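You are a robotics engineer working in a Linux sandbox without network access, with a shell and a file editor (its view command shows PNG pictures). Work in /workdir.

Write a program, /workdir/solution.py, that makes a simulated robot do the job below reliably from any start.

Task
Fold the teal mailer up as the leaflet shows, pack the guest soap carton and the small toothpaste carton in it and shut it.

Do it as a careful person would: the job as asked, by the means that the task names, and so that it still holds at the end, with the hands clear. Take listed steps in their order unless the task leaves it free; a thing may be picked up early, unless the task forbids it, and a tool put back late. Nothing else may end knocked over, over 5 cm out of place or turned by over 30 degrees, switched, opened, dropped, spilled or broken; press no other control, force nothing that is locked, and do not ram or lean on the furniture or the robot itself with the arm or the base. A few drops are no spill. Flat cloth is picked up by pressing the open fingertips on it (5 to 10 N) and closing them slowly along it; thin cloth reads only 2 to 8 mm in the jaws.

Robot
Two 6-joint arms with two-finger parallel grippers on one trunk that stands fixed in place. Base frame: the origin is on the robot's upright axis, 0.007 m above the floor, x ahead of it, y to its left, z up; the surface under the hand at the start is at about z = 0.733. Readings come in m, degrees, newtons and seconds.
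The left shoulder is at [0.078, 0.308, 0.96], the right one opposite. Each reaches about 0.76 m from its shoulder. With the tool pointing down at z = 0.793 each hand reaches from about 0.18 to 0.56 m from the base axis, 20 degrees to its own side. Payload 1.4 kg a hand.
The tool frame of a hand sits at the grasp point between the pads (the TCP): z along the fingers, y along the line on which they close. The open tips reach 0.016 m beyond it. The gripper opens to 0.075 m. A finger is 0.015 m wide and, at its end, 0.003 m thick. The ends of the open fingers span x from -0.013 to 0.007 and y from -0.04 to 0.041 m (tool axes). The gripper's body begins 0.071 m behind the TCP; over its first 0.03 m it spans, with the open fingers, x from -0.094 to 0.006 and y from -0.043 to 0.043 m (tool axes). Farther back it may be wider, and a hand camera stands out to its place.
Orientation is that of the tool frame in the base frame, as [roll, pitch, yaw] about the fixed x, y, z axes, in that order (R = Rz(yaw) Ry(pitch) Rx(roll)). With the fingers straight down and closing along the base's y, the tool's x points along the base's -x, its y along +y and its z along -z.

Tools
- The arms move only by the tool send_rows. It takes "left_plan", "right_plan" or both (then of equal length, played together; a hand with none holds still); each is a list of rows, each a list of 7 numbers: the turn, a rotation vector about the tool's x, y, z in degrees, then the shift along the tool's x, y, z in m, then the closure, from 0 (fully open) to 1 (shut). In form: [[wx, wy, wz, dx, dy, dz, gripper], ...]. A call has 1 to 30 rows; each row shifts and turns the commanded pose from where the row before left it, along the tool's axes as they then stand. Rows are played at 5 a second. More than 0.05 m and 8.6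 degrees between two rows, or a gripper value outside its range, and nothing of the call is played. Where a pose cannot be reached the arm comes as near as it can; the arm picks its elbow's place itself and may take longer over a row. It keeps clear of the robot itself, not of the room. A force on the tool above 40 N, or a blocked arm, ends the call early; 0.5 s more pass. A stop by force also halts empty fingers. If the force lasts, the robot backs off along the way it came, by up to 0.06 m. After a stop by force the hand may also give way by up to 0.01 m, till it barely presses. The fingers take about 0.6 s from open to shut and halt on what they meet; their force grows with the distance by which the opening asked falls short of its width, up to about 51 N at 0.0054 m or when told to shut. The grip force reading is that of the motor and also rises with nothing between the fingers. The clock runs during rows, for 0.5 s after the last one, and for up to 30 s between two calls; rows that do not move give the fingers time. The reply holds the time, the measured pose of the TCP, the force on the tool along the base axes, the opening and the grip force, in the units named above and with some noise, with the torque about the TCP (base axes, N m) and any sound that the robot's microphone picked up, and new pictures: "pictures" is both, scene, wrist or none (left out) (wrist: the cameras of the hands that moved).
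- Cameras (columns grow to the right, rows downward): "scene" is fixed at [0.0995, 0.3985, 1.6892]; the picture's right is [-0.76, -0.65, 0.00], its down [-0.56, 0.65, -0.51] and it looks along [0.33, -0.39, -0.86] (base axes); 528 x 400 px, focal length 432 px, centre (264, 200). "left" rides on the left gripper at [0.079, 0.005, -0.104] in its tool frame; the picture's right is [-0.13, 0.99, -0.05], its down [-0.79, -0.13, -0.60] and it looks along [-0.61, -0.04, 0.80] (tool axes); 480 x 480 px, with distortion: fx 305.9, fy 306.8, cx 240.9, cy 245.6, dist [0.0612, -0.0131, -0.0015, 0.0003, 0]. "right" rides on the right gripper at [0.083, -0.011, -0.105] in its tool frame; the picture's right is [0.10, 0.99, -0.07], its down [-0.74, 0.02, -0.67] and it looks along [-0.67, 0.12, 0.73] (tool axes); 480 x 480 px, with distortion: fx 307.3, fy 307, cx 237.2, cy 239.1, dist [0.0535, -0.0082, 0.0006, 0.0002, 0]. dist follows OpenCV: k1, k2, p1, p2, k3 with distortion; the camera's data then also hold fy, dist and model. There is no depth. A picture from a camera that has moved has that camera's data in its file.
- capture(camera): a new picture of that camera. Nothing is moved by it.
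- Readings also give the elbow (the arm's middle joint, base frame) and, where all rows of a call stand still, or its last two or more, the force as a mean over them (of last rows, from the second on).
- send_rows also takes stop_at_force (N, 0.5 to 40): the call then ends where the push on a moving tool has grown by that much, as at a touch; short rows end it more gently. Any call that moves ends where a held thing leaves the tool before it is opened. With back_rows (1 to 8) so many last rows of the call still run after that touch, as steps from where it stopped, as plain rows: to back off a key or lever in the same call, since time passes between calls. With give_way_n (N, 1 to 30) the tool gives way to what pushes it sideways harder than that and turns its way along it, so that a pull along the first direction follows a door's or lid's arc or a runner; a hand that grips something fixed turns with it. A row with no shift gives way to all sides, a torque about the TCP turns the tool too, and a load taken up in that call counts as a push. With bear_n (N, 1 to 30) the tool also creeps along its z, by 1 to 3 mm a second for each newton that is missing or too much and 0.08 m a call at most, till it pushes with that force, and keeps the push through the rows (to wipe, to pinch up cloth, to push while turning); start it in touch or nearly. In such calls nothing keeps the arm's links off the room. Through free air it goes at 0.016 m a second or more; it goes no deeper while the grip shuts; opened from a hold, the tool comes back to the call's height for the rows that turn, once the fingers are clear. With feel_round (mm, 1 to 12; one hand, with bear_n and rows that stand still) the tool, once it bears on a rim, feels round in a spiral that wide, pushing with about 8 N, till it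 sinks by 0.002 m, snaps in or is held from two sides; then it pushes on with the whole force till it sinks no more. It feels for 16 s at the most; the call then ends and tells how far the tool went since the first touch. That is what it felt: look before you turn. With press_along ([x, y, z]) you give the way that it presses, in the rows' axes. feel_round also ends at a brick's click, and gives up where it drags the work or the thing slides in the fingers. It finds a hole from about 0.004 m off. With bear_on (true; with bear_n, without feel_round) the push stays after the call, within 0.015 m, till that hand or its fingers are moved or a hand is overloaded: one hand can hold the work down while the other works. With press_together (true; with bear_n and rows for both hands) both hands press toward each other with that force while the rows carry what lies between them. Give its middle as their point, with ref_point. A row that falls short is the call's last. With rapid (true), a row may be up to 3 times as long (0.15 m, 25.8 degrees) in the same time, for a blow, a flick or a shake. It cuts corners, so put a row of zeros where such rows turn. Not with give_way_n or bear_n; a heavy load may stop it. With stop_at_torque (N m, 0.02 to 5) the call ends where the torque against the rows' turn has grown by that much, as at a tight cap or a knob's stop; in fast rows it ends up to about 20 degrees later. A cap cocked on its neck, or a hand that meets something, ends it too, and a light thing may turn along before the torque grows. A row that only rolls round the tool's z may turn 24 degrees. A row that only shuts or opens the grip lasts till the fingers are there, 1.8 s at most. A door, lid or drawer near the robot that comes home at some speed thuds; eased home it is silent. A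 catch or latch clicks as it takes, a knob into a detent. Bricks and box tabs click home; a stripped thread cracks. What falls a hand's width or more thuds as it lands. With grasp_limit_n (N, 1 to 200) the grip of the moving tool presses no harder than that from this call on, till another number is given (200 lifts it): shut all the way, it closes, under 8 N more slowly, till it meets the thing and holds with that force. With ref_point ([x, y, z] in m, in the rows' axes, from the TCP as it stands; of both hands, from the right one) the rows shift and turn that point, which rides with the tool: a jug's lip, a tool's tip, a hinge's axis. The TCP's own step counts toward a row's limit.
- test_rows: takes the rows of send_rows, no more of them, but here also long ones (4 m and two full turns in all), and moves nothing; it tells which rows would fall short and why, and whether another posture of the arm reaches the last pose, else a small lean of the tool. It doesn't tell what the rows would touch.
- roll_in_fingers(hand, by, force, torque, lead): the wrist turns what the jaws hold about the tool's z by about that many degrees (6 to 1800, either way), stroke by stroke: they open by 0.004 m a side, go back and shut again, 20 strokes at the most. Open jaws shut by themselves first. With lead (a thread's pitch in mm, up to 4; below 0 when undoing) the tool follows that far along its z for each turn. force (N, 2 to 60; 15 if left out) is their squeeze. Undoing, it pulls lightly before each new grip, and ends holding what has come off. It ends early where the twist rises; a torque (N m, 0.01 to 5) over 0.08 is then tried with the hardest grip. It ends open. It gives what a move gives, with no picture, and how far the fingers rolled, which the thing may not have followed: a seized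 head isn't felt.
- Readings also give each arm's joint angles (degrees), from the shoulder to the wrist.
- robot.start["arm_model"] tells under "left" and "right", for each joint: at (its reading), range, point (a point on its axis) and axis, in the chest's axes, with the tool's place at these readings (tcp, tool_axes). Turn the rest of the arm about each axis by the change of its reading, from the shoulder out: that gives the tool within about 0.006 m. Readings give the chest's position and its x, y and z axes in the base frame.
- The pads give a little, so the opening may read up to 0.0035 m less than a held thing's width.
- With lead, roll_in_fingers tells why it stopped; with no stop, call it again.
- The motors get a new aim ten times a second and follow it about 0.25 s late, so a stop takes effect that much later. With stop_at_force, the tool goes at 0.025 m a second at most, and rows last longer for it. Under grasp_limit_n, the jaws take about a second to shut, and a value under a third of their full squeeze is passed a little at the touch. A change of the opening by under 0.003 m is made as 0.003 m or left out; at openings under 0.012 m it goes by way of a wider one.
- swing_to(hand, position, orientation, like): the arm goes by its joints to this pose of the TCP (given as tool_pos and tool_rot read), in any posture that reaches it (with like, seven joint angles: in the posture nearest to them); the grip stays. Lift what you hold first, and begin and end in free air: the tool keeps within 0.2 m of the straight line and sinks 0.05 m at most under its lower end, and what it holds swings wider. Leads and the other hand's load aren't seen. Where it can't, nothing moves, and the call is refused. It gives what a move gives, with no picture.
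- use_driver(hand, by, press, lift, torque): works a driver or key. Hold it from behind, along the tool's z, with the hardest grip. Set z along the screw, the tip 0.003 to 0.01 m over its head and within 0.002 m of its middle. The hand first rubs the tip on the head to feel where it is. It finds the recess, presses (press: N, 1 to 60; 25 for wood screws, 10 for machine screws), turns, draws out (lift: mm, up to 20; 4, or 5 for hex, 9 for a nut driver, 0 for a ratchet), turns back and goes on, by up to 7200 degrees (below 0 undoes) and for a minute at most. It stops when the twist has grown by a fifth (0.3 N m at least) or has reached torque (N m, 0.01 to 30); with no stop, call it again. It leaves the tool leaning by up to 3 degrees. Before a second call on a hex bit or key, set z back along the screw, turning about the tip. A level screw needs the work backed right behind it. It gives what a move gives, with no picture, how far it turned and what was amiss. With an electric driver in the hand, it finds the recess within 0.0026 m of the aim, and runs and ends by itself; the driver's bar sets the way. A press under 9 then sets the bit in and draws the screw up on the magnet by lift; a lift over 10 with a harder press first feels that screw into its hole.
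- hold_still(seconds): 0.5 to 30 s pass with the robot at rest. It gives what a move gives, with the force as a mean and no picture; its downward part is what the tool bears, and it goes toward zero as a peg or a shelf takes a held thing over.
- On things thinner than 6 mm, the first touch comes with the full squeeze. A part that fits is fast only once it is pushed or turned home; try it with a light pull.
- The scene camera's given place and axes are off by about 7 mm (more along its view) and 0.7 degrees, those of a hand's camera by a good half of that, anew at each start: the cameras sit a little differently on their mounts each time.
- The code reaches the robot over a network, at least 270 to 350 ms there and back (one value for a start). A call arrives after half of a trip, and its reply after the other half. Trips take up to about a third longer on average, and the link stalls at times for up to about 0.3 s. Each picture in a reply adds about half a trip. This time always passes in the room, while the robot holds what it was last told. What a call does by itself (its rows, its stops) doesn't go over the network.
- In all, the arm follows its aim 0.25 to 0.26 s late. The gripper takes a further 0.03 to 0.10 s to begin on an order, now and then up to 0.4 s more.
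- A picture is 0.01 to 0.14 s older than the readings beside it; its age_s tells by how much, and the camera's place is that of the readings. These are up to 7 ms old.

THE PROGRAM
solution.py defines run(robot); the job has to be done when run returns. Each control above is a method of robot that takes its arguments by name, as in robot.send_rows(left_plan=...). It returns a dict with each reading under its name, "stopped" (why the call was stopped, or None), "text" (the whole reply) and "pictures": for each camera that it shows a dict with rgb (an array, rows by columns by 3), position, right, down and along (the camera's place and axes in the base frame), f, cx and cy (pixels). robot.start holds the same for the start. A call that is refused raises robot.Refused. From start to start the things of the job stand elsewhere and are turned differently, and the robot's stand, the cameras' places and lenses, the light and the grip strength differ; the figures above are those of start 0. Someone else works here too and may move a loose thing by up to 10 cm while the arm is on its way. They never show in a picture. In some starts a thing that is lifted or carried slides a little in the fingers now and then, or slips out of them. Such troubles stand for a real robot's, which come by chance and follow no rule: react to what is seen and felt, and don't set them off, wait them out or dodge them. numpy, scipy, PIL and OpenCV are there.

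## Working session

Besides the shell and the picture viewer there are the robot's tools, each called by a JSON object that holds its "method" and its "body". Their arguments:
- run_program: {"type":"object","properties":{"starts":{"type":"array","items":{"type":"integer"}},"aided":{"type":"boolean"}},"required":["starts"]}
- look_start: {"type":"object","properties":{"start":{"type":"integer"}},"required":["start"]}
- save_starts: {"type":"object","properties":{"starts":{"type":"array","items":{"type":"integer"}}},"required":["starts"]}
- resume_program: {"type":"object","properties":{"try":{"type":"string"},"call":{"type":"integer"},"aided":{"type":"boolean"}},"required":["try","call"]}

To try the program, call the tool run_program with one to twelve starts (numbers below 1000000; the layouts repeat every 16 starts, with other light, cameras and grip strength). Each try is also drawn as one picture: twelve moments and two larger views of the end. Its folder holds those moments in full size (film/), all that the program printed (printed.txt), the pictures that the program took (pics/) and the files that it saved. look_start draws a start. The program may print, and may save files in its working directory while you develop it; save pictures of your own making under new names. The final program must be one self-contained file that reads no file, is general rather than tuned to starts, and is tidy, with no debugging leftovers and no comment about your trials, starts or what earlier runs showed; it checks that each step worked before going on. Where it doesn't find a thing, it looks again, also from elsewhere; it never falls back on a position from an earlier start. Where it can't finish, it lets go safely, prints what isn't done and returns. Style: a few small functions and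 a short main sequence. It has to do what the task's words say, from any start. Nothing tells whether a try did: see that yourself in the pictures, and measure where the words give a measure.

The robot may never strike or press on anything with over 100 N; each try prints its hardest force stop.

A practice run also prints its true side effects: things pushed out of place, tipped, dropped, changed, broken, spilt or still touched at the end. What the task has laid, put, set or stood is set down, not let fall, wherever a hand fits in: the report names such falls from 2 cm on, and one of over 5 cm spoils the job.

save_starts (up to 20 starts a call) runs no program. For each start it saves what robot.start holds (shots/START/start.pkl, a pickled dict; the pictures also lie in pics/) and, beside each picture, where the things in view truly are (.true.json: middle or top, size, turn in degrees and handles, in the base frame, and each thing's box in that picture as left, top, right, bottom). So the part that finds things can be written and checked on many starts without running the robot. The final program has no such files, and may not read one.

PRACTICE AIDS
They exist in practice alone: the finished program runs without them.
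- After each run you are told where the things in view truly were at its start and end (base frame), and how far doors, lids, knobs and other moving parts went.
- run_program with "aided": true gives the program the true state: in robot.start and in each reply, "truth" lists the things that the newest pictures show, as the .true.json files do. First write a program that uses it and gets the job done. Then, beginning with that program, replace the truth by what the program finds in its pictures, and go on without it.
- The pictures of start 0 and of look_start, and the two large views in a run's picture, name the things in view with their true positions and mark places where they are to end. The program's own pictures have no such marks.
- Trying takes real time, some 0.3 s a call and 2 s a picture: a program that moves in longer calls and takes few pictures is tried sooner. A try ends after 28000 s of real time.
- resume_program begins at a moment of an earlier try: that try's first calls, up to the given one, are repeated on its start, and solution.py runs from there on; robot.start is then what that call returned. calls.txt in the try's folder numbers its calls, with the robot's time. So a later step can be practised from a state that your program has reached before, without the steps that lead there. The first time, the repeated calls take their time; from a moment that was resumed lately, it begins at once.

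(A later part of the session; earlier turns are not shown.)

```bash
cd /workdir && cat src/b_vision.py
```

```text
# ---------------------------------------------------------------- the mailer's shape

Panel = namedtuple('Panel', 'parent hinge axis outline')
HALF_BOARD = 1.5


def mirrored(points):
    return [(-x, y) for x, y in points[::-1]]


def mailer_panels():
    """The panels of the flat blank. Names that end in + lie on its right, those in - on its left."""
    panels = {}
    for name, parent, y, half in [
            ('floor', None, 0, [(93, -56.6), (93, 56.6)]),
            ('front', 'floor', -56.6, [(3.5, -109.7), (7.8, -113.5), (9, -118), (89.7, -118), (89.7, -56.6)]),
            ('back', 'floor', 56.6, [(89.7, 56.6), (89.7, 119.9)]),
            ('lid', 'back', 119.9, [(82.3, 119.9), (82.3, 229.5)]),
            ('flap', 'lid', 229.5, [(78, 229.5), (77, 267), (74, 277), (67, 284), (57, 286.5)])]:
        panels[name] = Panel(parent, np.array([0, y, 0]), np.array([np.sign(y), 0, 0]), half + mirrored(half))
    for side, sign, flip in ('+', 1, list), ('-', -1, mirrored):
        for name, parent, x, outline in [
                ('outer', 'floor', 93, [(93, -58), (156.3, -58), (156.3, 58), (93, 58)]),
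                ('top', 'outer' + side, 156.3, [(156.3, -53.5), (163, -53.5), (163, 53.5), (156.3, 53.5)]),
                ('inner', 'top' + side, 163, [(163, -53.5), (225, -50.5), (225, 50.5), (163, 53.5)]),
                ('front ear', 'front', 89.7,
                 [(89.7, -117), (119, -115), (143.5, -99), (143.5, -63), (140, -60), (89.7, -60)]),
                ('back ear', 'back', 89.7, [(89.7, 60), (140, 60), (143.5, 63), (143.5, 99), (119, 115), (89.7, 117)]),
                ('wing', 'lid', 82.3,
                 [(82.3, 123), (96, 125), (110, 134), (124, 149), (137, 170), (137, 204), (82.3, 223)])]:
            panels[name + side] = Panel(parent, np.array([sign * x, 0, 0]), np.array([0, -sign, 0]), flip(outline))
    return panels


PANELS = mailer_panels()
NAMES = list(PANELS)


def draw_blank():
    """Which panel lies where on the flat blank, in half millimetres round the floor's middle; -1 for none."""
    chart = np.full((1281, 1281), -1, np.int16)
    for i, panel in enumerate(PANELS.values()):
        cv2.fillPoly(chart, [np.int32(np.round(np.array(panel.outline) * 2 + 640))], i)
    return chart


BLANK = draw_blank()


def panel_at(points):
    cells = np.clip(np.round(points[..., :2] * 2 + 640), 0, 1280).astype(int)
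    return BLANK[cells[..., 1], cells[..., 0]]


def rim_points():
    """Points along all the panels' edges: their panel, their place and the way out of the panel."""
    found = []
    for i, panel in enumerate(PANELS.values()):
        corners = np.c_[panel.outline, np.zeros(len(panel.outline))]
        for a, b in zip(corners, np.roll(corners, -1, 0)):
            n = int(np.linalg.norm(b - a) / 5)
            found += [(i, a + (b - a) * (k + .5) / n, unit(np.cross(b - a, [0, 0, 1]))) for k in range(n)]
    return map(np.array, zip(*found))


RIM_PANEL, RIM, RIM_OUT = rim_points()
RIM_CUT = panel_at(RIM + RIM_OUT * 1.2) < 0
FACE = np.array([p for p in np.mgrid[-216:217:24, -110:280:24, :1].reshape(3, -1).T if panel_at(p) >= 0])


def panel_poses(box, angles):
    """For each panel, the pose that takes it from the flat blank to its place."""
    poses = [box]
    for panel, angle in zip(list(PANELS.values())[1:], angles):
        poses.append(poses[NAMES.index(panel.parent)] @ about(panel.hinge, turn(panel.axis * angle)))
    return np.array(poses)


def place(poses, points):
    return np.einsum('nij,nj->ni', poses[:, :3, :3], points) + poses[:, :3, 3]


def first_hit(poses, eye, points, skip):
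    """At what share of the way from the eye to each point the first panel other than skip is met."""
    nearest = np.full(len(points), np.inf)
    for i, T in enumerate(poses):
        start, ends = apply(inverse(T), eye), apply(inverse(T), points)
        share = start[2] / (start[2] - ends[:, 2] + 1e-9)
        met = (share > 0) & (skip != i) & (panel_at(start + (ends - start) * share[:, None]) == i)
        nearest[met] = np.minimum(nearest, share)[met]
    return nearest


# ---------------------------------------------------------------- pictures

def arm_balls(hand, T, gap):
    """Balls (x, y, z, radius) that cover a hand and its arm."""
    balls = [(*CAMERA, 19), (45, 0, -125, 9), (15, 0, -127, 9), (-45, 0, -135, 38), (-45, 0, -180, 40)]
    for side in 1, -1:
        balls += [(x, side * (gap / 2 + y), z, r) for x, y, z, r in
                  [(0, 2, -4, 7), (-4, 3, -15, 12), (-11, 6, -32, 19), (-12, 12, -58, 24), (-52, 8, -62, 26)]]
        balls += [(-15, side * 24, -92, 28), (-72, side * 24, -90, 28)]
    q = joints(hand, T)[0]
    out, up = np.array([cos(q[0]), sin(q[0]), 0]), np.array([0, 0, 1])
    elbow = shoulder(hand) + (20 + UPPER_ARM * sin(q[1])) * out + UPPER_ARM * cos(q[1]) * up
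    wrist = pose(apply(T, -WRIST_TO_TIP), turn([0, 0, q[0]]) @ turn([0, q[1:4].sum(), 0]))
    links = [apply(wrist, [-65, 0, 0]), *np.linspace(apply(wrist, [0, 0, -WRIST_LINK]), elbow + 40 * up, 6),
             *np.linspace(elbow, shoulder(hand), 6)]
    balls = np.array(balls)
    return np.r_[np.c_[apply(T, balls[:, :3]), balls[:, 3]], np.c_[links, np.full(len(links), 46)]]


class View:
    """A picture with its lens and its camera's pose."""

    def __init__(self, name, picture):
        self.name, self.lens, self.rgb = name, picture, picture['rgb'].astype(np.float32)
        axes = Rotation.from_matrix(np.c_[picture['right'], picture['down'], picture['along']]).as_matrix()
        self.camera = pose(np.array(picture['position']) * 1000, axes)
        red, self.green, _ = cv2.split(cv2.GaussianBlur(self.rgb, (0, 0), .7))
        self.tint = self.green - red
        self.teal = self.tint > .3 * self.green + 4

    def pixels(self, points, camera=None):
        local = apply(inverse(self.camera if camera is None else camera), points)
        x, y = np.moveaxis(np.clip(local[..., :2] / np.maximum(local[..., 2:], 1e-3), -1.2, 1.2), -1, 0)
        k1, k2, p1, p2, _ = self.lens.get('dist', np.zeros(5))
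        r = x * x + y * y
        gain = 1 + k1 * r + k2 * r * r
        x, y = x * gain + 2 * p1 * x * y + p2 * (r + 2 * x * x), y * gain + p1 * (r + 2 * y * y) + 2 * p2 * x * y
        f = self.lens['f']
        return np.stack([self.lens['cx'] + f * x, self.lens['cy'] + self.lens.get('fy', f) * y], -1)

    def outline(self, poses):
        """For each pixel, 1 where a panel would cover it."""
        cover = np.zeros(self.teal.shape, np.float32)
        for i, T in enumerate(poses):
            cv2.fillPoly(cover, [np.int32(self.pixels(apply(T, RIM[RIM_PANEL == i])).round())], 1)
        return cover

    def shows(self, pixels, margin=4):
        return ((pixels > margin) & (pixels < np.array(self.tint.shape[::-1]) - 1 - margin)).all(-1)


def sample(image, pixels):
    return map_coordinates(image, [pixels[..., 1], pixels[..., 0]], np.float32, order=1, mode='nearest')


def teal_edges(view, pixels, normals, reach):
    """How far along each normal the nearest edge from teal to something else lies; inf where there is none."""
    steps = np.arange(-np.ceil(np.max(reach)) - 3, np.ceil(np.max(reach)) + 3.1, .25)
    line = pixels[:, None] + normals[:, None] * steps[:, None]
    tint, teal = sample(view.tint, line), sample(view.teal, line) > .5
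    drop = (tint[:, :-8] - tint[:, 8:])[:, 7:-7]
    peak = (drop[:, 1:-1] >= drop[:, :-2]) & (drop[:, 1:-1] > drop[:, 2:])
    edge = peak & teal[:, 2:-22] & (drop[:, 1:-1] > .3 * tint[:, 2:-22] + 2)
    edge &= (np.reshape(reach, (-1, 1)) < 9) | ~teal[:, 24:]
    away = np.where(edge, steps[12:-12], np.inf)
    away = away[np.arange(len(away)), abs(away).argmin(1)]
    return np.where(abs(away) <= reach, away, np.inf)


def camera_mount(view, tips, gap):
    """The camera's pose on its hand, corrected by where the picture shows the fingertips."""
    points, along = [], []
    for side in 1, -1:
        corners = np.array([(-24.8, 0, -23), (-6.5, 0, 0), (5, 0, 0), (5, 2.7, 0), (5.3, 6.6, -23)])
        corners = (corners + [0, gap / 2, 0]) * [1, side, 1]
        for a, b, n in zip(corners, corners[1:], (6, 2, 3, 8)):
            points += list(np.linspace(a, b, n + 2)[1:-1])
            along += [(b - a) * side / 100] * n
    points, given, shift = np.array(points), inverse(tips) @ view.camera, np.zeros(3)
    for reach in 20, 14, 8, 4, 3:
        pixels = view.pixels(points + shift, given)
        normals = unit(view.pixels(points + shift + along, given) - pixels) @ [[0, -1], [1, 0]]
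        steps = np.arange(-reach - 1, reach + 1.1, .25)
        grey = sample(view.green, pixels[:, None] + normals[:, None] * steps[:, None])
        seen = pixels + normals * steps[4:-4][(grey[:, 8:] - grey[:, :-8]).argmax(1), None]
        shift = least_squares(lambda s: np.r_[((view.pixels(points + s, given) - seen) * normals).sum(1), s / 4],
                              shift, loss='cauchy', f_scale=max(.7, reach / 4)).x
    return pose(-shift) @ given


class Tracker:
    """A Kalman filter over the mailer's pose and creases and the errors of the arms and of the scene camera."""

    BOX, CREASES, SCENE = slice(0, 6), slice(6, 22), slice(22, 28)
    ZERO, PLAY = {'left': slice(28, 34), 'right': slice(34, 40)}, {'left': slice(40, 46), 'right': slice(46, 52)}
    PLAY_SIZE = np.array([.15, .2, .2, .4, .4, .4])

    def __init__(self, arms):
        self.arms = arms
        self.x = np.r_[400, 0, 740, 0, 0, -90, np.zeros(46)]
        self.cov = np.diag(np.r_[12, 12, 8, .01, .01, 3, np.full(16, .05), [.7] * 3, 6, 6, 10,
                                 np.full(12, 1.6), self.PLAY_SIZE, self.PLAY_SIZE] ** 2)
        self.mount = {}

    @staticmethod
    def box_of(x):
        return pose(x[:3], turn([0, 0, x[5]]) @ turn([x[3], x[4], 0]))

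    @property
    def box(self):
        return self.box_of(self.x)

    def angle(self, name):
        return self.x[5 + NAMES.index(name)]

    @property
    def poses(self):
        return panel_poses(self.box, self.x[self.CREASES])

    def panel(self, name):
        return self.poses[NAMES.index(name)]

    def reset(self, index, value, doubt):
        self.cov[index], self.cov[:, index] = 0, 0
        index = np.arange(len(self.x))[index]
        self.x[index], self.cov[index, index] = value, np.square(doubt)

    def expect(self, name, angle, doubt):
        """Take a crease to be at an angle; with no doubt it is fixed there."""
        self.reset(5 + NAMES.index(name), angle, doubt + .05)

    def loosen(self, shift, swivel, creases=0):
        """Allow for the mailer having slid, and its loose creases having moved."""
        doubt = np.r_[shift, shift, 0, 0, 0, swivel, creases * (self.cov.diagonal()[self.CREASES] > .003), np.zeros(30)]
        self.cov += np.diag(doubt ** 2)

    def shoot(self, name):
        arms = self.arms
        view = View(name, arms.robot.capture(camera=name)['pictures'][name])
        view.given = view.camera
        view.joints = {h: joints(h, arms.reading(h))[0] for h in HANDS}
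        view.gaps = {h: arms.width(h) for h in HANDS}
        if name in HANDS and name not in self.mount:
            self.mount[name] = camera_mount(view, arms.reading(name), arms.width(name))
        view.camera = self.camera_of(view, self.x)
        return view

    def hand_of(self, view, hand, x):
        return forward(hand, view.joints[hand] + x[self.ZERO[hand]] + x[self.PLAY[hand]])

    def camera_of(self, view, x):
        if view.name == 'scene':
            return view.given @ pose(x[self.SCENE][3:], turn(x[self.SCENE][:3]))
        return self.hand_of(view, view.name, x) @ self.mount[view.name]

    def balls(self, view):
        return np.vstack([arm_balls(h, self.hand_of(view, h, self.x), view.gaps[h])[3 * (h == view.name):] for h in HANDS])

    def unhidden(self, view, points):
        """Which points no arm hides."""
        balls, eye = self.balls(view), view.camera[:3, 3]
        rays, centres = points - eye, balls[:, :3] - eye
        share = np.clip(rays @ centres.T / (rays ** 2).sum(1)[:, None], 0, 1)
        return (np.linalg.norm(rays[:, None] * share[..., None] - centres, axis=-1) > balls[:, 3]).all(1)

    def edges(self, view, x):
        """The rim points that should show as edges: their numbers, places on the blank, pixels and normals."""
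        view.camera, poses = self.camera_of(view, x), panel_poses(self.box_of(x), x[self.CREASES])
        eye, own = view.camera[:3, 3], poses[RIM_PANEL]
        to_eye = unit(np.einsum('nji,nj->ni', own[:, :3, :3], eye - place(own, RIM)))
        flat = RIM + np.sign(to_eye) * [0, 0, HALF_BOARD]
        points, cut_shows = place(own, flat), (to_eye * RIM_OUT).sum(1)
        pixels, scale = view.pixels(points), view.lens['f'] / np.linalg.norm(points - eye, axis=1)
        along = unit(view.pixels(place(own, flat + np.cross([0, 0, 1], RIM_OUT))) - pixels)
        normals = along @ [[0, 1], [-1, 0]] * np.sign(to_eye[:, 2:])
        beside = np.c_[normals, np.zeros(len(RIM))] @ view.camera[:3, :3].T * (2 + 2 / scale)[:, None]
        keep = view.shows(pixels) & self.unhidden(view, points) & (abs(to_eye[:, 2]) * scale > .12)
        keep &= np.minimum(first_hit(poses, eye, points, RIM_PANEL), first_hit(poses, eye, points - beside, RIM_PANEL)) > .995
        keep &= np.isinf(first_hit(poses, eye, points + beside, RIM_PANEL)) | RIM_CUT & (cut_shows * scale > .3)
        return np.flatnonzero(keep), flat[keep], pixels[keep], normals[keep]

    def support(self, views, x, name=None):
        """How many of the edge points, of one panel or of all, the pictures confirm, and how many they should."""
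        found = due = 0
        for view in views:
            index, _, pixels, normals = self.edges(view, x)
            own = np.full(len(index), True) if name is None else RIM_PANEL[index] == NAMES.index(name)
            found += np.isfinite(teal_edges(view, pixels[own], normals[own], 2)).sum()
            due += own.sum()
        return found, due

    def fit(self, views):
        """Match the edges over and over, each time in a narrower band."""
        x, prior = self.x.copy(), np.linalg.inv(self.cov)
        for band in 3, 2, 1.3, .8, .5, .3, .15, 0, 0:
            found = [self.edges(view, x) for view in views]

            def across(state):
                poses = panel_poses(self.box_of(state), state[self.CREASES])
                return np.concatenate([(v.pixels(place(poses[RIM_PANEL[i]], flat), self.camera_of(v, state)) * n).sum(1)
                                       for v, (i, flat, _, n) in zip(views, found)])

            slopes = (np.array([across(x + d) for d in np.eye(len(x)) / 100]) - across(x)).T * 100
            doubt = np.sqrt((slopes @ self.cov * slopes).sum(1))
            reach = 3 + band * np.minimum(doubt, 16)
            parts = np.split(reach, np.cumsum([len(f[0]) for f in found]))
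            away = np.concatenate([teal_edges(v, f[2], f[3], r) for v, f, r in zip(views, found, parts) if len(r)] + [[]])
            seen = np.isfinite(away)
            slopes, away, scale, step = slopes[seen], away[seen], reach[seen] / 4, np.zeros(len(x))
            for _ in range(4):
                weights = .25 / (scale ** 2 + (away - slopes @ step) ** 2) * np.maximum(scale, 1)
                information = prior + slopes.T * weights @ slopes
                step = np.linalg.solve(information, slopes.T @ (weights * away) + prior @ (self.x - x))
            x += step
        return x, np.linalg.inv(information)

    def evidence(self, view):
        """For each pixel: 1 where it is teal, 0 where an arm may hide the mailer, else -1."""
        bare = np.float32(~view.teal)
        for *centre, radius in self.balls(view):
            depth = apply(inverse(view.camera), centre)[2]
            if depth > 2 * radius:
                cv2.circle(bare, np.int32(view.pixels(centre)), int(view.lens['f'] * radius / depth), 0, -1)
        return view.teal - bare

    def guess(self, box, angles):
        return panel_poses(box, [angles.get(name, self.angle(name)) for name in NAMES[1:]])

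    def choose(self, options, *cameras):
        """Which of several sets of panel poses best matches the mailer's outline in new pictures; in doubt, the last."""
        scores = np.linspace(0, 400, len(options))
        for view in map(self.shoot, cameras):
            evidence = self.evidence(view)
            scores += [(evidence * view.outline(poses)).sum() for poses in options]
        return int(scores.argmax())

    def gauge(self, angles):
        """Take creases to be near those of their listed angles which the outline shows."""
        options = [dict(zip(angles, values)) for values in zip(*angles.values())]
        for name, angle in options[self.choose([self.guess(self.box, option) for option in options], *HANDS)].items():
            self.expect(name, angle, 6)

    def search(self, span, swivel, *cameras):
        """Find the mailer anew: where, near its last place, its panels best cover the pictures' teal."""
        shape = place(panel_poses(np.eye(4), self.x[self.CREASES])[panel_at(FACE)], FACE)
        spots = self.x[:3] + np.mgrid[-span:span:10, -span:span:10, :1].reshape(3, -1).T
        headings = self.x[5] + np.arange(-swivel, swivel, 5)
        scores = np.zeros((len(headings), len(spots)))
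        for view in map(self.shoot, cameras):
            evidence = cv2.blur(self.evidence(view), (9, 9))
            for row, heading in zip(scores, headings):
                pixels = view.pixels(spots[:, None] + shape @ turn([0, 0, heading]).T)
                row += cv2.remap(evidence, np.float32(pixels), None, cv2.INTER_NEAREST).mean(1)
        i, k = np.unravel_index(scores.argmax(), scores.shape)
        self.reset([0, 1, 5], [*spots[k, :2], (headings[i] + 180) % 360 - 180], [10, 10, 3])

    def look(self, *cameras):
        """Take pictures and fit the state to them. Tells whether they bear it out; if not, it is left as it was."""
        for hand in set(cameras) & set(HANDS):
            self.reset(self.PLAY[hand], 0, self.PLAY_SIZE * (1 + np.linalg.norm(self.arms.force[hand]) / 10))
        self.views = [self.shoot(name) for name in cameras]
        x, cov = self.fit(self.views)
        found, due = self.support(self.views, x)
        if found < .55 * due + 5:
            return False
        self.x, self.cov = x, cov
        for hand in HANDS:
            if not self.arms.force[hand].any():
                self.arms.correct(hand, x[self.ZERO[hand]] + x[self.PLAY[hand]])
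        return True


# ---------------------------------------------------------------- the table and the cartons

Carton = namedtuple('Carton', 'name length width tint')
SOAP, TOOTHPASTE = Carton('soap', 78, 50, (5.8, -7.8, 2)), Carton('toothpaste', 105, 28, (-8, 6.5, 1.5))
CELL = 2.5
GRID = np.moveaxis(np.mgrid[130:730:CELL, -800:800:CELL, :1][..., 0], 0, -1)


def disc(radius):
    return cv2.getStructuringElement(cv2.MORPH_ELLIPSE, (int(radius / CELL) * 2 + 1,) * 2)


def mean_over(image, shape):
    return cv2.filter2D(np.float32(image), -1, np.float32(shape / shape.sum()))


class TableMap:
    """A hand's picture laid out on the table: how each cell's colour differs from the table's, and its edges."""

    def __init__(self, eyes, hand):
        view = eyes.shoot(hand)
        self.level = eyes.x[2] - HALF_BOARD
        low, high = (np.float32(view.pixels(GRID + [0, 0, self.level + height])) for height in (1, 19))
        coarse = GRID[2::4, 2::4] + [0, 0, self.level + 19]
        points = coarse.reshape(-1, 3)
        free = eyes.unhidden(view, points) & np.isinf(first_hit(eyes.poses, view.camera[:3, 3], points, -1))
        free = np.kron(free.reshape(coarse.shape[:2]), np.ones((4, 4), bool)) & view.shows(high)
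        self.known = cv2.erode(np.uint8(free), disc(5)) > 0
        light = np.log(cv2.GaussianBlur(view.rgb, (0, 0), 1.2) + 8)
        low, high = (cv2.remap(light, pixels, None, cv2.INTER_LINEAR, borderMode=cv2.BORDER_REPLICATE) for pixels in (low, high))
        self.rough = (cv2.morphologyEx(high, cv2.MORPH_GRADIENT, disc(3)).max(2) > .09) & self.known
        bare = self.known & (cv2.dilate(np.uint8(self.rough), disc(8)) == 0)
        self.colour = np.array([low, high]) - (np.median(high[bare], 0) if bare.any() else 0)
        self.bare = bare & (abs(self.colour[1]).max(2) < .6)
        weight = self.bare[..., None].repeat(3, 2)
        self.colour -= mean_over(self.colour[1] * weight, disc(110)) / (mean_over(weight, disc(110)) + 1e-3)
        self.grain = np.degrees(np.arctan2(*np.gradient(high.sum(2))[::-1]))

    def match(self, carton):
        """Score, heading and place of the best patch with a carton's size, tint and print, and bare table round it."""
        x, y = np.mgrid[-95:96:CELL, -95:96:CELL]
        ring = abs(np.hypot(x, y) - 83) < 12
        clutter = 1 - mean_over(self.bare, ring) / (mean_over(self.known, ring) + .03) + (abs(GRID[..., 0] - 455) > 235)
        blank = np.interp(mean_over(self.rough, disc(22)), [0, .2], [.5, 0])
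        bright = np.interp(self.colour.max(-1), [-.8, -.4], [0, 1]) * self.known
        foot, top = np.interp(self.colour @ carton.tint, [.1, .8, 5, 7], [0, 1, 1, -1]) * bright
        solid = np.minimum(abs(foot), abs(top))
        ink = np.interp(self.colour[1] @ carton.tint, [-1, 1, 4, 6], [-1, 1, 1, -1]) * bright[1]
        stain = np.where(self.known, abs(top), .3)
        best = (-np.inf,)
        for heading in range(-90, 90, 5):
            along, across = abs(x * cos(heading) + y * sin(heading)), abs(y * cos(heading) - x * sin(heading))
            out = np.maximum(along - carton.length / 2, across - carton.width / 2)
            inside, rim = np.clip(.5 - out / 4, 0, 1), np.clip(2 - abs(out - 7) / 3, 0, 1)
            square = .7 * self.rough * (1 + cos(4 * (self.grain - heading)))
            lettering = mean_over(ink, (along < 30) & (across < 8)) - mean_over(stain, (abs(along - carton.length / 2 - 8) < 12) & (across < 14))
            score = (mean_over(top + solid + square, inside) + lettering) / 2 - mean_over(solid, rim) - clutter - blank
            best = max(best, (score.max(), heading, *GRID.reshape(-1, 3)[score.argmax(), :2]))
        return best


def find_carton(maps, carton):
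    """The carton's pose on the table by the map that shows it best, or None."""
    score, heading, x, y = max(table.match(carton) for table in maps)
    return pose([x, y, maps[0].level], turn([0, 0, heading])) if score > .4 else None


def bench_top(maps, middle):
    """The bare part of the bench: in each map, the smooth patch that most overlaps what is known to be bench."""
    top = np.zeros(GRID.shape[:2], bool)
    for table in 2 * maps:
        _, patches = cv2.connectedComponents(np.uint8(table.bare))
        votes = np.bincount(patches[table.bare & (top | (abs(GRID - middle)[..., :2] < [60, 330]).all(-1))], minlength=1)
        if votes.max() > 500:
            top |= patches == votes.argmax()
    return top


def free_spot(bare, allowed, wish):
    """The allowed spot nearest to the wished one that has bare bench all round."""
    cost = flat_distance(GRID, wish) - 3000 * mean_over(bare, disc(60)) * allowed
    return GRID.reshape(-1, 3)[cost.argmin()] + [0, 0, wish[2]]
```

```bash
cd /workdir && cat src/c_2cartons.py src/c_3walls.py
```

```text
    # ------------------------------------------------------------ the cartons

    def scan(self):
        """Look over both ends of the bench for the cartons and for bare table."""
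        maps = []
        for x, y, heading, lean, tilt in LOOKOUTS:
            self.arms.move({h: [Stop(pose([x, -y * s, 980], turn([-tilt * s, 0, 0]) @ aim(-heading * s, lean)), gap=0)]
                            for h, s in SIGN.items()}, speed=200, rest=2)
            maps += [TableMap(self.eyes, hand) for hand in HANDS]
        self.stand_back(*HANDS)
        maps += [TableMap(self.eyes, hand) for hand in HANDS]
        self.bare = bench_top(maps, self.eyes.x[:3])
        self.cartons = {carton: find_carton(maps, carton) for carton in (SOAP, TOOTHPASTE)}

    def grip_for(self, hand, spot):
        """The most upright grip across a carton that keeps the elbow bent, and a pose near it that has the carton in view."""
        grips = []
        for heading, lean, tilt in product((0, 180), (0, 15, 30, 40), (0, 10, -10, 20, -20)):
            grip = spot @ pose(7 * UP, turn([tilt, 0, 0]) @ aim(heading, lean))
            camera = inverse(spot) @ pose(70 * UP) @ grip @ self.eyes.mount[hand]
            ray = camera[:3, :3] @ [0, -.33, 1]
            watch = pose(70 * UP + (ray[0] / ray[2] * (camera[2, 3] - 19) - camera[0, 3]) * spot[:3, 0]) @ grip
            (_, _, elbow, _, _, roll), room = joints(hand, grip)
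            if min(room, joints(hand, watch)[1]) > 2 and apply(watch, CAMERA)[0] > BODY_FRONT:
                grips.append((lean + 2 * abs(tilt) + abs(roll) / 8 + 4 * max(45 - elbow, 0), grip, watch))
        if not grips:
            raise Trouble('a carton is out of reach')
        return min(grips, key=lambda found: found[0])[1:]

    def pick(self, carton):
        """Take a carton in the jaws of the nearer hand, and tell which that is."""
        arms = self.arms
        for _ in range(8):
            if self.cartons[carton] is None:
                self.scan()
                continue
            spot = self.cartons[carton]
            hand = HANDS[int(spot[1, 3] < 0)]
            grip, watch = self.grip_for(hand, spot)
            if watch[:3, 1] @ arms.goal[hand][:3, 1] < -.7:
                self.stand_back(hand)
            arms.move({hand: [Stop(watch, gap=FULL_OPEN)]}, speed=150, rest=3)
            seen = self.cartons[carton] = find_carton([TableMap(self.eyes, hand)], carton)
            if seen is None or np.linalg.norm((seen - spot)[:3, 3]) > 15 or abs(seen[:3, 0] @ spot[:3, 1]) > sin(16):
                continue
            grip = seen @ pose(rot=turn(180 * (seen[:3, 0] @ spot[:3, 0] < 0) * UP)) @ inverse(spot) @ grip
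            arms.move({hand: [Stop(pose(30 * UP) @ grip), Stop(grip, speed=60)]}, rest=2)
            arms.squeeze(hand, GENTLE_GRIP)
            if self.holds(hand, carton):
                self.laden = hand
                return hand
            arms.move({hand: [Stop(grip, gap=FULL_OPEN)]}, rest=3, grasp_limit_n=200)
            arms.move({hand: [Stop(pose(50 * UP) @ grip)]})
        raise Trouble(f'the {carton.name} cannot be picked up')

    def holds(self, hand, carton):
        return 14 < self.arms.width(hand) < carton.width + 9

    def set_down(self, hand, carton, path, play):
        """Carry a carton along a path and let it go at the end. Tells whether it was still in the jaws."""
        arms = self.arms
        for T in path:
            arms.move({hand: [Stop(T)]}, speed=40 if T is path[-1] else 100)
            held = self.holds(hand, carton)
            if not held:
                break
        arms.move({hand: [Stop(T, gap=min(arms.width(hand) + play, FULL_OPEN))]}, rest=3, grasp_limit_n=200)
        self.cartons[carton], self.laden = None, None
        arms.move({hand: [Stop(path[-2])]}, speed=60, rest=2)
        return held

    def in_the_way(self, points):
        """Where a carton would be hit by the blank or by the hands."""
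        x, y = points[..., 0], points[..., 1]
        return (np.hypot(x - self.ahead, y) < 310) | (abs(y) < 405) & (x < 555)

    def make_room(self):
        """Set the cartons aside where they lie in the way."""
        self.scan()
        for carton in 3 * (SOAP, TOOTHPASTE):
            if self.cartons[carton] is not None and not self.in_the_way(self.cartons[carton][:3, 3]):
                continue
            hand = self.pick(carton)
            grip, level = self.arms.goal[hand], self.cartons[carton][2, 3]
            allowed = ~self.in_the_way(GRID) & (flat_distance(GRID, shoulder(hand)) < 520) & (abs(GRID[..., 1]) < 425)
            self.bare |= flat_distance(GRID, grip[:3, 3]) < 55
            spot = free_spot(self.bare, allowed, [self.ahead + 60, -400 * SIGN[hand], level])
            end = pose(spot + 6 * UP, BENCH @ fork(hand, lean_of(grip)))
            halfway = pose((grip + end)[:3, 3] / 2 + 15 * UP, aim(0, lean_of(grip)))
            halfway[0, 3] = min(halfway[0, 3], 500)
            if self.set_down(hand, carton, [pose(14 * UP) @ grip, halfway, pose(15 * UP) @ end, end], 30):
                self.cartons[carton] = pose(spot, BENCH)
                self.bare &= flat_distance(GRID, spot) > 60
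            self.arms.move({hand: [Stop(pose(50 * UP) @ end)]})
            self.stand_back(hand)

    def way_in(self, hand, carton, lean, x, y):
        """A hand's poses over a spot of the mailer's floor and down on it; the further back, the more it tilts from the lid."""
        tilt = np.interp(y, [-22, 25], [3, 22])
        low = 9 + sin(tilt) * carton.width / 2
        return (self.frame @ pose([x, y - 1.9 * tilt, low + 88], fork(hand, lean, max(tilt, 12))),
                self.frame @ pose([x, y, low], fork(hand, lean, tilt)))

    def find_inside(self, hand, carton):
        """Look into the mailer: where on its floor a carton lies, or None."""
        self.arms.move({hand: [self.at([15 * SIGN[hand], -28, 140], fork(hand, 0, 10), gap=FULL_OPEN)]}, rest=2)
        self.eyes.loosen(3, 1.5)
        self.see(*HANDS)
        view, points = self.eyes.shoot(hand), np.mgrid[-80:81:2, -44:52 if carton is SOAP else -11:2, 20:21].T[0]
        pixels = view.pixels(apply(self.frame, points))
        pale, teal = (cv2.blur(sample(image, pixels), (3, 7)) for image in (view.rgb[..., 0] * ~view.teal, view.teal))
        covered = points[(pale > .35 * pale.max()) & (teal < .6), :2]
        return np.percentile(covered, [6, 94], axis=0).mean(0) if len(covered) > 200 else None

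    def settle(self, hand, carton, lean):
        """Shift a packed carton to its place, clear of where the wings come down. Tells whether it lies inside."""
        for _ in range(3):
            found = self.find_inside(hand, carton)
            if found is None:
                return False
            x, y = found[0], np.clip(found[1], LANE[TOOTHPASTE], LANE[carton])
            if abs(x) + carton.length / 2 < 60 and y > LANE[carton] - 14:
                break
            above, low = self.way_in(hand, carton, lean, x / 2, y)
            self.arms.move({hand: [Stop(above, gap=carton.width + 15), Stop(low, speed=40)]}, rest=2)
            self.arms.squeeze(hand, GENTLE_GRIP)
            above, end = self.way_in(hand, carton, lean, -x / 2, LANE[carton])
            self.set_down(hand, carton, [pose(8 * UP) @ low, blend(end, above, .15), end], 7)
            self.arms.move({hand: [Stop(above)]})
        return True

    def pack(self, carton):
        """Lay the soap along the back wall, or the toothpaste along the front wall."""
        arms = self.arms
        for _ in range(4):
            self.stand_back(*HANDS)
            hand = self.pick(carton)
            grip, s = arms.goal[hand], SIGN[hand]
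            lean, y = lean_of(grip), LANE[carton] + (carton.width - arms.width(hand)) / 2
            self.watch(OTHER[hand])
            arms.move({hand: [Stop(pose(14 * UP) @ grip), self.at([320 * s, 0, 22], aim(90 + 30 * s, lean)),
                              self.at([200 * s, -15, 26], fork(hand, lean, 12))]}, rest=2)
            self.see(*CAMERAS)
            beside = self.way_in(hand, carton, lean, 180 * s, y)[0]
            self.set_down(hand, carton, [beside, *self.way_in(hand, carton, lean, 0, y)], 7)
            packed = self.settle(hand, carton, lean)
            arms.move({hand: [Stop(beside)]}, speed=150)
            if packed:
                return
        raise Trouble(f'the {carton.name} keeps slipping out')

    # ------------------------------------------------------------ the front and back walls

    def drag(self, spots, target, angle):
        """Press on the flat blank at spots round its middle, and slide that to the target while it turns."""
        arms, eyes, middle = self.arms, self.eyes, apply(self.eyes.box, BLANK_MIDDLE)

        def stop(hand, t, height, force=0, speed=None):
            point, ahead = (middle + u * (target - middle) + turn([0, 0, (u - .6) * angle]) @ spots[hand] for u in (t, t + .01))
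            rot = BENCH @ blade(hand, 20, max(point[0] - 470, 0) / 5)
            return Stop(pose(point + height * UP, rot), force * (unit(ahead - point) / 2 - UP), 0, speed)

        arms.move({h: [stop(h, 0, 60), stop(h, 0, 15), stop(h, 0, -1, 0, 40),
                       *(stop(h, t, -1, 6, 60) for t in np.linspace(0, 1.2, 6)), stop(h, 1.2, -1), stop(h, 1.2, 90)]
                   for h in spots}, speed=150, rest=2)
        eyes.x[:3] = target - turn([0, 0, angle]) @ (middle - eyes.x[:3])
        eyes.x[5] += angle
        eyes.search(120, 44, *CAMERAS)
        self.see(*CAMERAS)

    def lay_out(self):
        """Bring the blank before the robot, its front toward the right hand and its lid toward the left."""
        eyes = self.eyes
        for slack in range(10):
            middle, angle = apply(eyes.box, BLANK_MIDDLE), -eyes.x[5]
            way = [self.ahead if abs(angle) > 50 else BLANK_AHEAD, 10, middle[2]] - middle
            under_robot = apply(eyes.box, [-225, -50, 0])[0] < SHOULDER_PLATE - slack
            if np.linalg.norm(way) > 90:
                nearer = HANDS[int(middle[1] < 0)]
                self.stand_back(OTHER[nearer])
                self.drag({nearer: np.zeros(3)}, middle + way, 0)
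            elif np.linalg.norm(way) > 20 + slack or abs(angle) > 12 or under_robot:
                self.drag({h: [0, -105 * SIGN[h], 0] for h in HANDS}, middle + way + 5 * unit(way), np.clip(1.2 * angle, -58, 58))
            else:
                return
        raise Trouble('the blank does not slide into place')

    def finger(self, hand, point, lean=50, force=0, speed=None):
        """Shut jaws on the line along which the walls are pushed."""
        return self.at(np.add(point, [0, WALL_LINE, 0]), blade(hand, lean), -force * UP, 0, speed)

    def lift_front(self):
        """Slide a finger under the raised front edge and lift the floor by it. Tells whether it has come along."""
        arms, eyes, hinge = self.arms, self.eyes, np.array([-56.6, 0, 0])
        arms.move({'right': [self.finger('right', [150, 0, 75], speed=100), self.finger('right', [135, 0, 1]),
                             self.finger('right', [113, 0, 1])]}, speed=50)
        edge = (inverse(self.frame) @ arms.where('right'))[0, 3] - hinge[0]
        path = (8, edge - 5), (20, edge - 5), (35, 161), (50, 153), (60, 150)
        arms.move({'right': [self.finger('right', hinge + arc(radius, angle)) for angle, radius in path]}, speed=50, rest=6)
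        lifted = eyes.guess(eyes.box @ about(PANELS['back'].hinge, turn([-55, 0, 0])), {'back': 55})
        return eyes.choose([eyes.poses, lifted], *CAMERAS) == 1

    def pry(self):
        """Hold the back wall down, lift the front edge by friction and get a finger under it. Tells whether it is."""
        arms, eyes, hinge = self.arms, self.eyes, np.array([-56.6, 0, 0])

        def pad(point, lean, force=(0, 0, 0), speed=None):
            rot = blade('right', lean)
            return self.at(point + 20 * rot[:, 1] + [0, WALL_LINE, 0], rot, force, 40, speed)

        arms.move({'left': self.press([-72, WALL_LINE, 0], blade('left', 35), 18), 'right': [pad([126, 0, 25], 10)]})
        eyes.loosen(3, 1)
        self.see('right', 'scene')
        arms.move({'right': [pad([124, 0, -4], 10, speed=20), pad([118, 0, -4], 10, arc(-4, 0), 15),
                             *(pad(hinge + arc(172, a), 10 - a / 2, arc(-min(4 + a / 2, 8), a - min(a / 2, 4)), 6 if a < 5 else 35)
                               for a in (1, 4, 10, 18, 26, 34, 42))]}, rest=5)
        arms.move({'right': [pad([125, 0, 150], 0)]}, speed=60)
        under = self.lift_front() or self.lift_front()
        arms.move({'right': [self.finger('right', hinge + arc(160, 30)), self.finger('right', [100, 0, 22])]})
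        arms.move({'left': [self.finger('left', spot, 35) for spot in ([-72, 0, 0], [-72, 0, 45], [-18, 0, 50])]})
        return under

    def fold_walls(self):
        """Push the front wall and then the back wall far over, so that they spring back to upright."""
        arms, eyes, hinge = self.arms, self.eyes, np.array([-56.6, -WALL_LINE, 0])
        for _ in range(4):
            self.lay_out()
            if self.pry():
                break
            self.view()
        else:
            raise Trouble('the blank cannot be lifted off the table')
        arms.move({'left': self.press([-18, WALL_LINE, 0], blade('left', 35), 18)}, speed=40)
        rot = blade('right', 50)
        self.fold('right', 'front', [(20, [WALL_LINE, -105, 0], rot), (140, [WALL_LINE, -103, 0], rot)], 2.5)
        arms.move({'right': [self.finger('right', [22, 0, 16], 51, 6), self.finger('right', [26, 0, 5], 53, 10)]}, speed=40)
        arms.move({'left': [self.finger('left', [-18, 0, 0], 35), self.finger('left', [-18, 0, 60], 25),
                            *(self.finger('left', hinge + [x, 0, z], lean) for x, z, lean in ((-93, 150, 25), (-253, 150, 30), (-253, 40, 45))),
                            *(self.finger('left', hinge + arc(r, 180 - a), 45) for a, r in ((12, 222), (35, 215), (60, 205), (87, 190), (87, 56)))]},
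                  speed=150)
        rot = blade('left', 45)
        self.fold('left', 'back', [(80, [0, 110, 0], rot), (148, [0, 108, 0], rot)], 2.5)
        arms.robot.hold_still(seconds=2)
        arms.move({'left': [self.finger('left', hinge + [x, 0, 60]) for x in (-3, -73)]}, speed=60)
        arms.move({'right': [self.finger('right', spot) for spot in ([26, 0, 8], [40, 0, 45], [130, 0, 60])]}, speed=60, rest=5)
        eyes.expect('front', 86, 6)
        eyes.expect('back', 80, 6)
        for name in NAMES:
            if 'ear' in name or name in ('lid', 'flap'):
                eyes.expect(name, *((-5, 6) if 'ear' in name else (0, 2)))
        eyes.loosen(5, 1)
        self.view()
        self.require(65, 105, 'front', 'back')

    def carry(self, ahead, heading):
        """Take the mailer by its front wall and slide it to the middle of the bench, turned to the heading."""
        arms, eyes = self.arms, self.eyes
        hand, roll = HANDS[int(eyes.x[5] > -90)], -90 if -90 < eyes.x[5] < -45 else 90

        def stop(box, height, gap):
            return Stop(box @ pose([35 * SIGN[hand], -57, height], aim(90, 0, roll)), gap=gap)

        arms.move({hand: [stop(eyes.box, 100, 50)]}, speed=150, rest=2)
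        self.see(hand)
        start = eyes.box
        eyes.x[[0, 1, 5]] = ahead, 0, heading
        arms.move({hand: [stop(start, 90, 50), stop(start, 38, 50)]})
        arms.squeeze(hand, 15)
        arms.move({hand: [stop(blend(start, eyes.box, t), 38, 0) for t in (.25, .5, .75, 1)]}, speed=60)
        arms.move({hand: [stop(eyes.box, 38, 30)]}, rest=2)
        arms.move({hand: [stop(eyes.box, 100, 30)]}, grasp_limit_n=200)
        eyes.loosen(3, 3)
        self.view()

    def centre(self):
        """Bring the mailer to face the robot from the middle of the bench, unless it does."""
        for _ in range(4):
            if flat_distance(self.eyes.x[:2], [TRAY_AHEAD, 0]) < 30 and abs(self.eyes.x[5] + 90) < 10:
                return
            self.carry(TRAY_AHEAD, -90)
        raise Trouble('the mailer does not slide into place')

    def face_robot(self):
        self.carry(385, -62)
        self.centre()
```

```bash
cd /workdir && cat src/c_4ears.py src/c_5sides.py; cat mk.sh all.py; cat dry.py | head -80
```

```text
    # ------------------------------------------------------------ the ears

    def at_front(self, hand, height, gap, force=0):
        """A hand astride the front wall."""
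        return self.at([42 * SIGN[hand], -56.6 - gap / 8, height], fork(hand, 25), -force * UP, gap)

    def hold_front(self, hand):
        self.arms.move({hand: [self.at_front(hand, 100, 50)]}, speed=150, rest=2)
        self.see(hand)
        self.arms.move({hand: [self.at_front(hand, 20, 50), self.at_front(hand, 20, 0)]}, rest=6, grasp_limit_n=30)
        self.arms.move({hand: [self.at_front(hand, 19, 0, 10)]})

    def let_go(self, hand):
        """Open the jaws round a wall and draw them up off it."""
        T = self.arms.goal[hand]
        self.arms.move({hand: [Stop(T), Stop(pose(2 * UP) @ T, gap=36)]}, rest=2, grasp_limit_n=200)
        self.arms.move({hand: [Stop(pose(40 * UP) @ T @ pose(-40 * UP))]})

    def get_behind(self, hand, name, spot, rot):
        """Bring the shut jaws round an ear's outer edge to a spot on its back."""
        panel = inverse(self.frame) @ self.eyes.panel(name)
        self.arms.move({hand: [self.at(apply(panel, spot + [out * SIGN[hand], 0, -behind]) + height * UP, rot, gap=0)
                               for out, behind, height in ((35, 0, 50), (28, 18, 8), (0, 14, 0))]}, speed=120)

    def break_ear(self, hand, name, spot, rot):
        """Push a back ear over its crease's first stiffness with the finger's edge, then turn the hand clear of the wing."""
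        edge_on = blade(hand, 55, 20)
        self.get_behind(hand, name, spot, edge_on)
        self.eyes.expect('back', 72, 3)
        self.fold(hand, name, [(self.eyes.angle(name), spot, edge_on), (60, spot, edge_on)], 1)
        self.eyes.expect(name, 13, 5)
        behind = apply(inverse(self.frame) @ self.eyes.panel(name), spot)
        aside = behind + [30 * SIGN[hand], 0, 6]
        self.arms.move({hand: [self.at(behind, edge_on), self.at(aside, edge_on), self.at(aside, rot), self.at(behind, rot)]})

    def fold_ear(self, hand, wall):
        """Push an ear in, far enough for it to spring back to a right angle. Tells whether it has."""
        arms, eyes, s, name = self.arms, self.eyes, SIGN[hand], f'{wall} ear{SIDE[hand]}'
        way, first, last, heading = {'back': (1, fork(hand, 50, 22), fork(hand, 50, 15), 20),
                                     'front': (-1, fork(hand, 42, 22), fork(hand, 45), 90)}[wall]
        start, end, slope = np.array([132 * s, 77 * way, -4]), np.array([128 * s, 90 * way, -4]), eyes.angle(wall)
        (self.break_ear if wall == 'back' else self.get_behind)(hand, name, start, first)
        folded = self.fold(hand, name, [(eyes.angle(name), start, first), (65, start, first), (100, end, last), (160, end, last)], 1)
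        arms.robot.hold_still(seconds=2)
        arms.move({hand: [self.at([70 * s, 10 * way, 45], last), self.at([130 * s, 0, 75], last),
                          self.at([(145 - 25 * way) * s, -15, 88], aim(90 + heading * s, 30), gap=60)]}, rest=2)
        eyes.expect(wall, slope, 5)
        eyes.gauge({name: (0, 15, 30, 45, 88)[:4 + folded]})
        eyes.loosen(2, 2, 4)
        eyes.look(*HANDS)
        return eyes.angle(name) > 58

    def fold_ears(self):
        for hand in 'right', 'left':
            self.hold_front(OTHER[hand])
            self.eyes.loosen(3, 2, 3)
            self.see(hand)
            for wall in 'back', 'front':
                if not any(self.fold_ear(hand, wall) for _ in range(3)):
                    raise Trouble(f'the {hand} {wall} ear does not stay folded')
            if hand == 'right':
                self.let_go('left')
                self.arms.move({'left': [self.at([-170, 0, 90], fork('left', 30), gap=60)]})

    # ------------------------------------------------------------ the side walls

    def at_side(self, hand, gap, back=90, away=0, tip=0, force=0):
        """A hand astride its side's back ear, with the back wall at an angle and the mailer tipped to that side."""
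        s = SIGN[hand]
        box = self.eyes.box @ about(PANELS['outer' + SIDE[hand]].hinge, turn([0, tip * s, 0]))
        ear = about(PANELS['back'].hinge, turn([back - 90, 0, 0])) @ pose([89.7 * s, 20, 24], blade(hand, 0, 33))
        return Stop(box @ ear @ pose(-away * UP), -force * UP, gap)

    def hold_side(self, hand):
        """Take hold of the back ear, and set the back wall upright by it."""
        arms, eyes = self.arms, self.eyes
        arms.move({hand: [self.at_side(hand, 50, max(eyes.angle('back'), 80), 75)]}, speed=150, rest=2)
        eyes.loosen(3, 1.5, 3)
        self.see(*HANDS)
        back = eyes.angle('back')
        arms.move({hand: [self.at_side(hand, 50, back, 40), self.at_side(hand, 50, back), self.at_side(hand, 0, back)]},
                  speed=60, rest=5)
        arms.move({hand: [self.at_side(hand, 0, back + t * (90 - back), force=10 * t) for t in (.25, .5, .75, 1)]}, speed=40)
        eyes.expect('back', 87, 4)
        eyes.expect('back ear' + SIDE[hand], 90, 0)

    def raise_side(self, hand):
        """While the other hand tips the mailer, get a finger under the side wall, and stand it up."""
        arms, s, holder = self.arms, SIGN[hand], OTHER[hand]

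        def finger(x, z, speed=None):
            return self.at([x * s, -5, z], blade(hand, 50), gap=0, speed=speed)

        def hold(tip, force):
            return self.at_side(holder, 0, back, tip=tip, force=force)

        arms.move({hand: [finger(200, 110), finger(255, 50)]}, speed=150, rest=2)
        self.eyes.loosen(3, 1.5, 2)
        self.see(hand)
        back = 90 + np.clip(87 - self.eyes.angle('back'), 0, 12 if hand == 'right' else 0)
        self.eyes.expect('back', 88, 2)
        arms.move({holder: [hold(0, 10), hold(0, 2), hold(7, 2)]}, rest=2)
        arms.move({hand: [finger(240, 2, 60), finger(212, 2, 50)]})
        arms.move({holder: [hold(0, 10)], hand: [finger(206, 22)]}, speed=30)
        self.fold(hand, 'outer' + SIDE[hand], [(0, [206 * s, -5, 20], blade(hand, 50)),
                                               (88, [208 * s, 2, 19], blade(hand, 45, 26))], .7)

    def at_roll(self, hand, x, z, lean, gap, force=1):
        """Jaws across the side wall, by the place of the inner finger."""
        s, rot = SIGN[hand], blade(hand, lean, 33)
        return self.at([x * s, 5, z] - rot[:, 1] * s * gap / 2, rot, -force * UP, gap)

    def seat_tabs(self, hand):
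        """Squeeze the side wall flat; then, with the lightest grip, draw its inner layer down till both tabs click."""
        arms = self.arms
        for _ in range(5):
            arms.move({hand: [self.at_roll(hand, 88, 18, 0, 0)]}, rest=4)
            for force in 3, 7, 11, 15, 19:
                arms.move({hand: [self.at_roll(hand, 88, 13, 0, 0, force)]}, rest=4, grasp_limit_n=2)
                if arms.clicks >= 2:
                    return
            arms.move({hand: [self.at_roll(hand, 88, 16, 0, 0), self.at_roll(hand, 78, 20, 0, 18)]}, rest=3, grasp_limit_n=200)
        raise Trouble(f'the tabs of the {hand} wall do not go into their slots')

    def fold_side(self, hand):
        """Stand the side wall up and roll it over the ears with one finger, the other backing it."""
        self.hold_side(OTHER[hand])
        self.let_go(hand)
        self.arms.clicks = 0
        self.raise_side(hand)
        for spot in ROLL_OVER:
            self.arms.move({hand: [self.at_roll(hand, *spot)]}, speed=20)
        self.seat_tabs(hand)
        for name, angle in ('outer', 90), ('top', 81), ('inner', 99), ('front ear', 90), ('back ear', 90):
            self.eyes.expect(name + SIDE[hand], angle, 0)
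        self.let_go(hand)
        self.eyes.loosen(4, 2, 1)
        self.eyes.look(hand)

    def fold_sides(self):
        for hand in 'right', 'left':
            self.fold_side(hand)
        self.let_go('right')
        for wall in 'front', 'back':
            self.eyes.expect(wall, 89.5, 1)
        self.view()
#!/bin/sh
cat src/[a-c]_*.py src/dev.py "$1" > solution.py; python3 -c "import solution"
def main(robot):
    steps(Job(Spy(robot)))
import sys,pickle,json,os
import solution as S
os.makedirs('/tmp/dry',exist_ok=True); os.chdir('/tmp/dry')
for s in sys.argv[1:]:
    d=pickle.load(open(f'/workdir/shots/{s}/start.pkl','rb')); d['truth']=list({t['name']:t for c in('scene','left','right') for t in json.load(open(f'/workdir/shots/{s}/pics/000_{c}.true.json'))['things']}.values())
    print('#### start',s); f=S.Fake(d,[x for x in d['truth'] if x['name']=='teal mailer'][0]['foot_top_z'][0]*1000); S.run(f); print('rows',f.rows,'calls',f.n)
```

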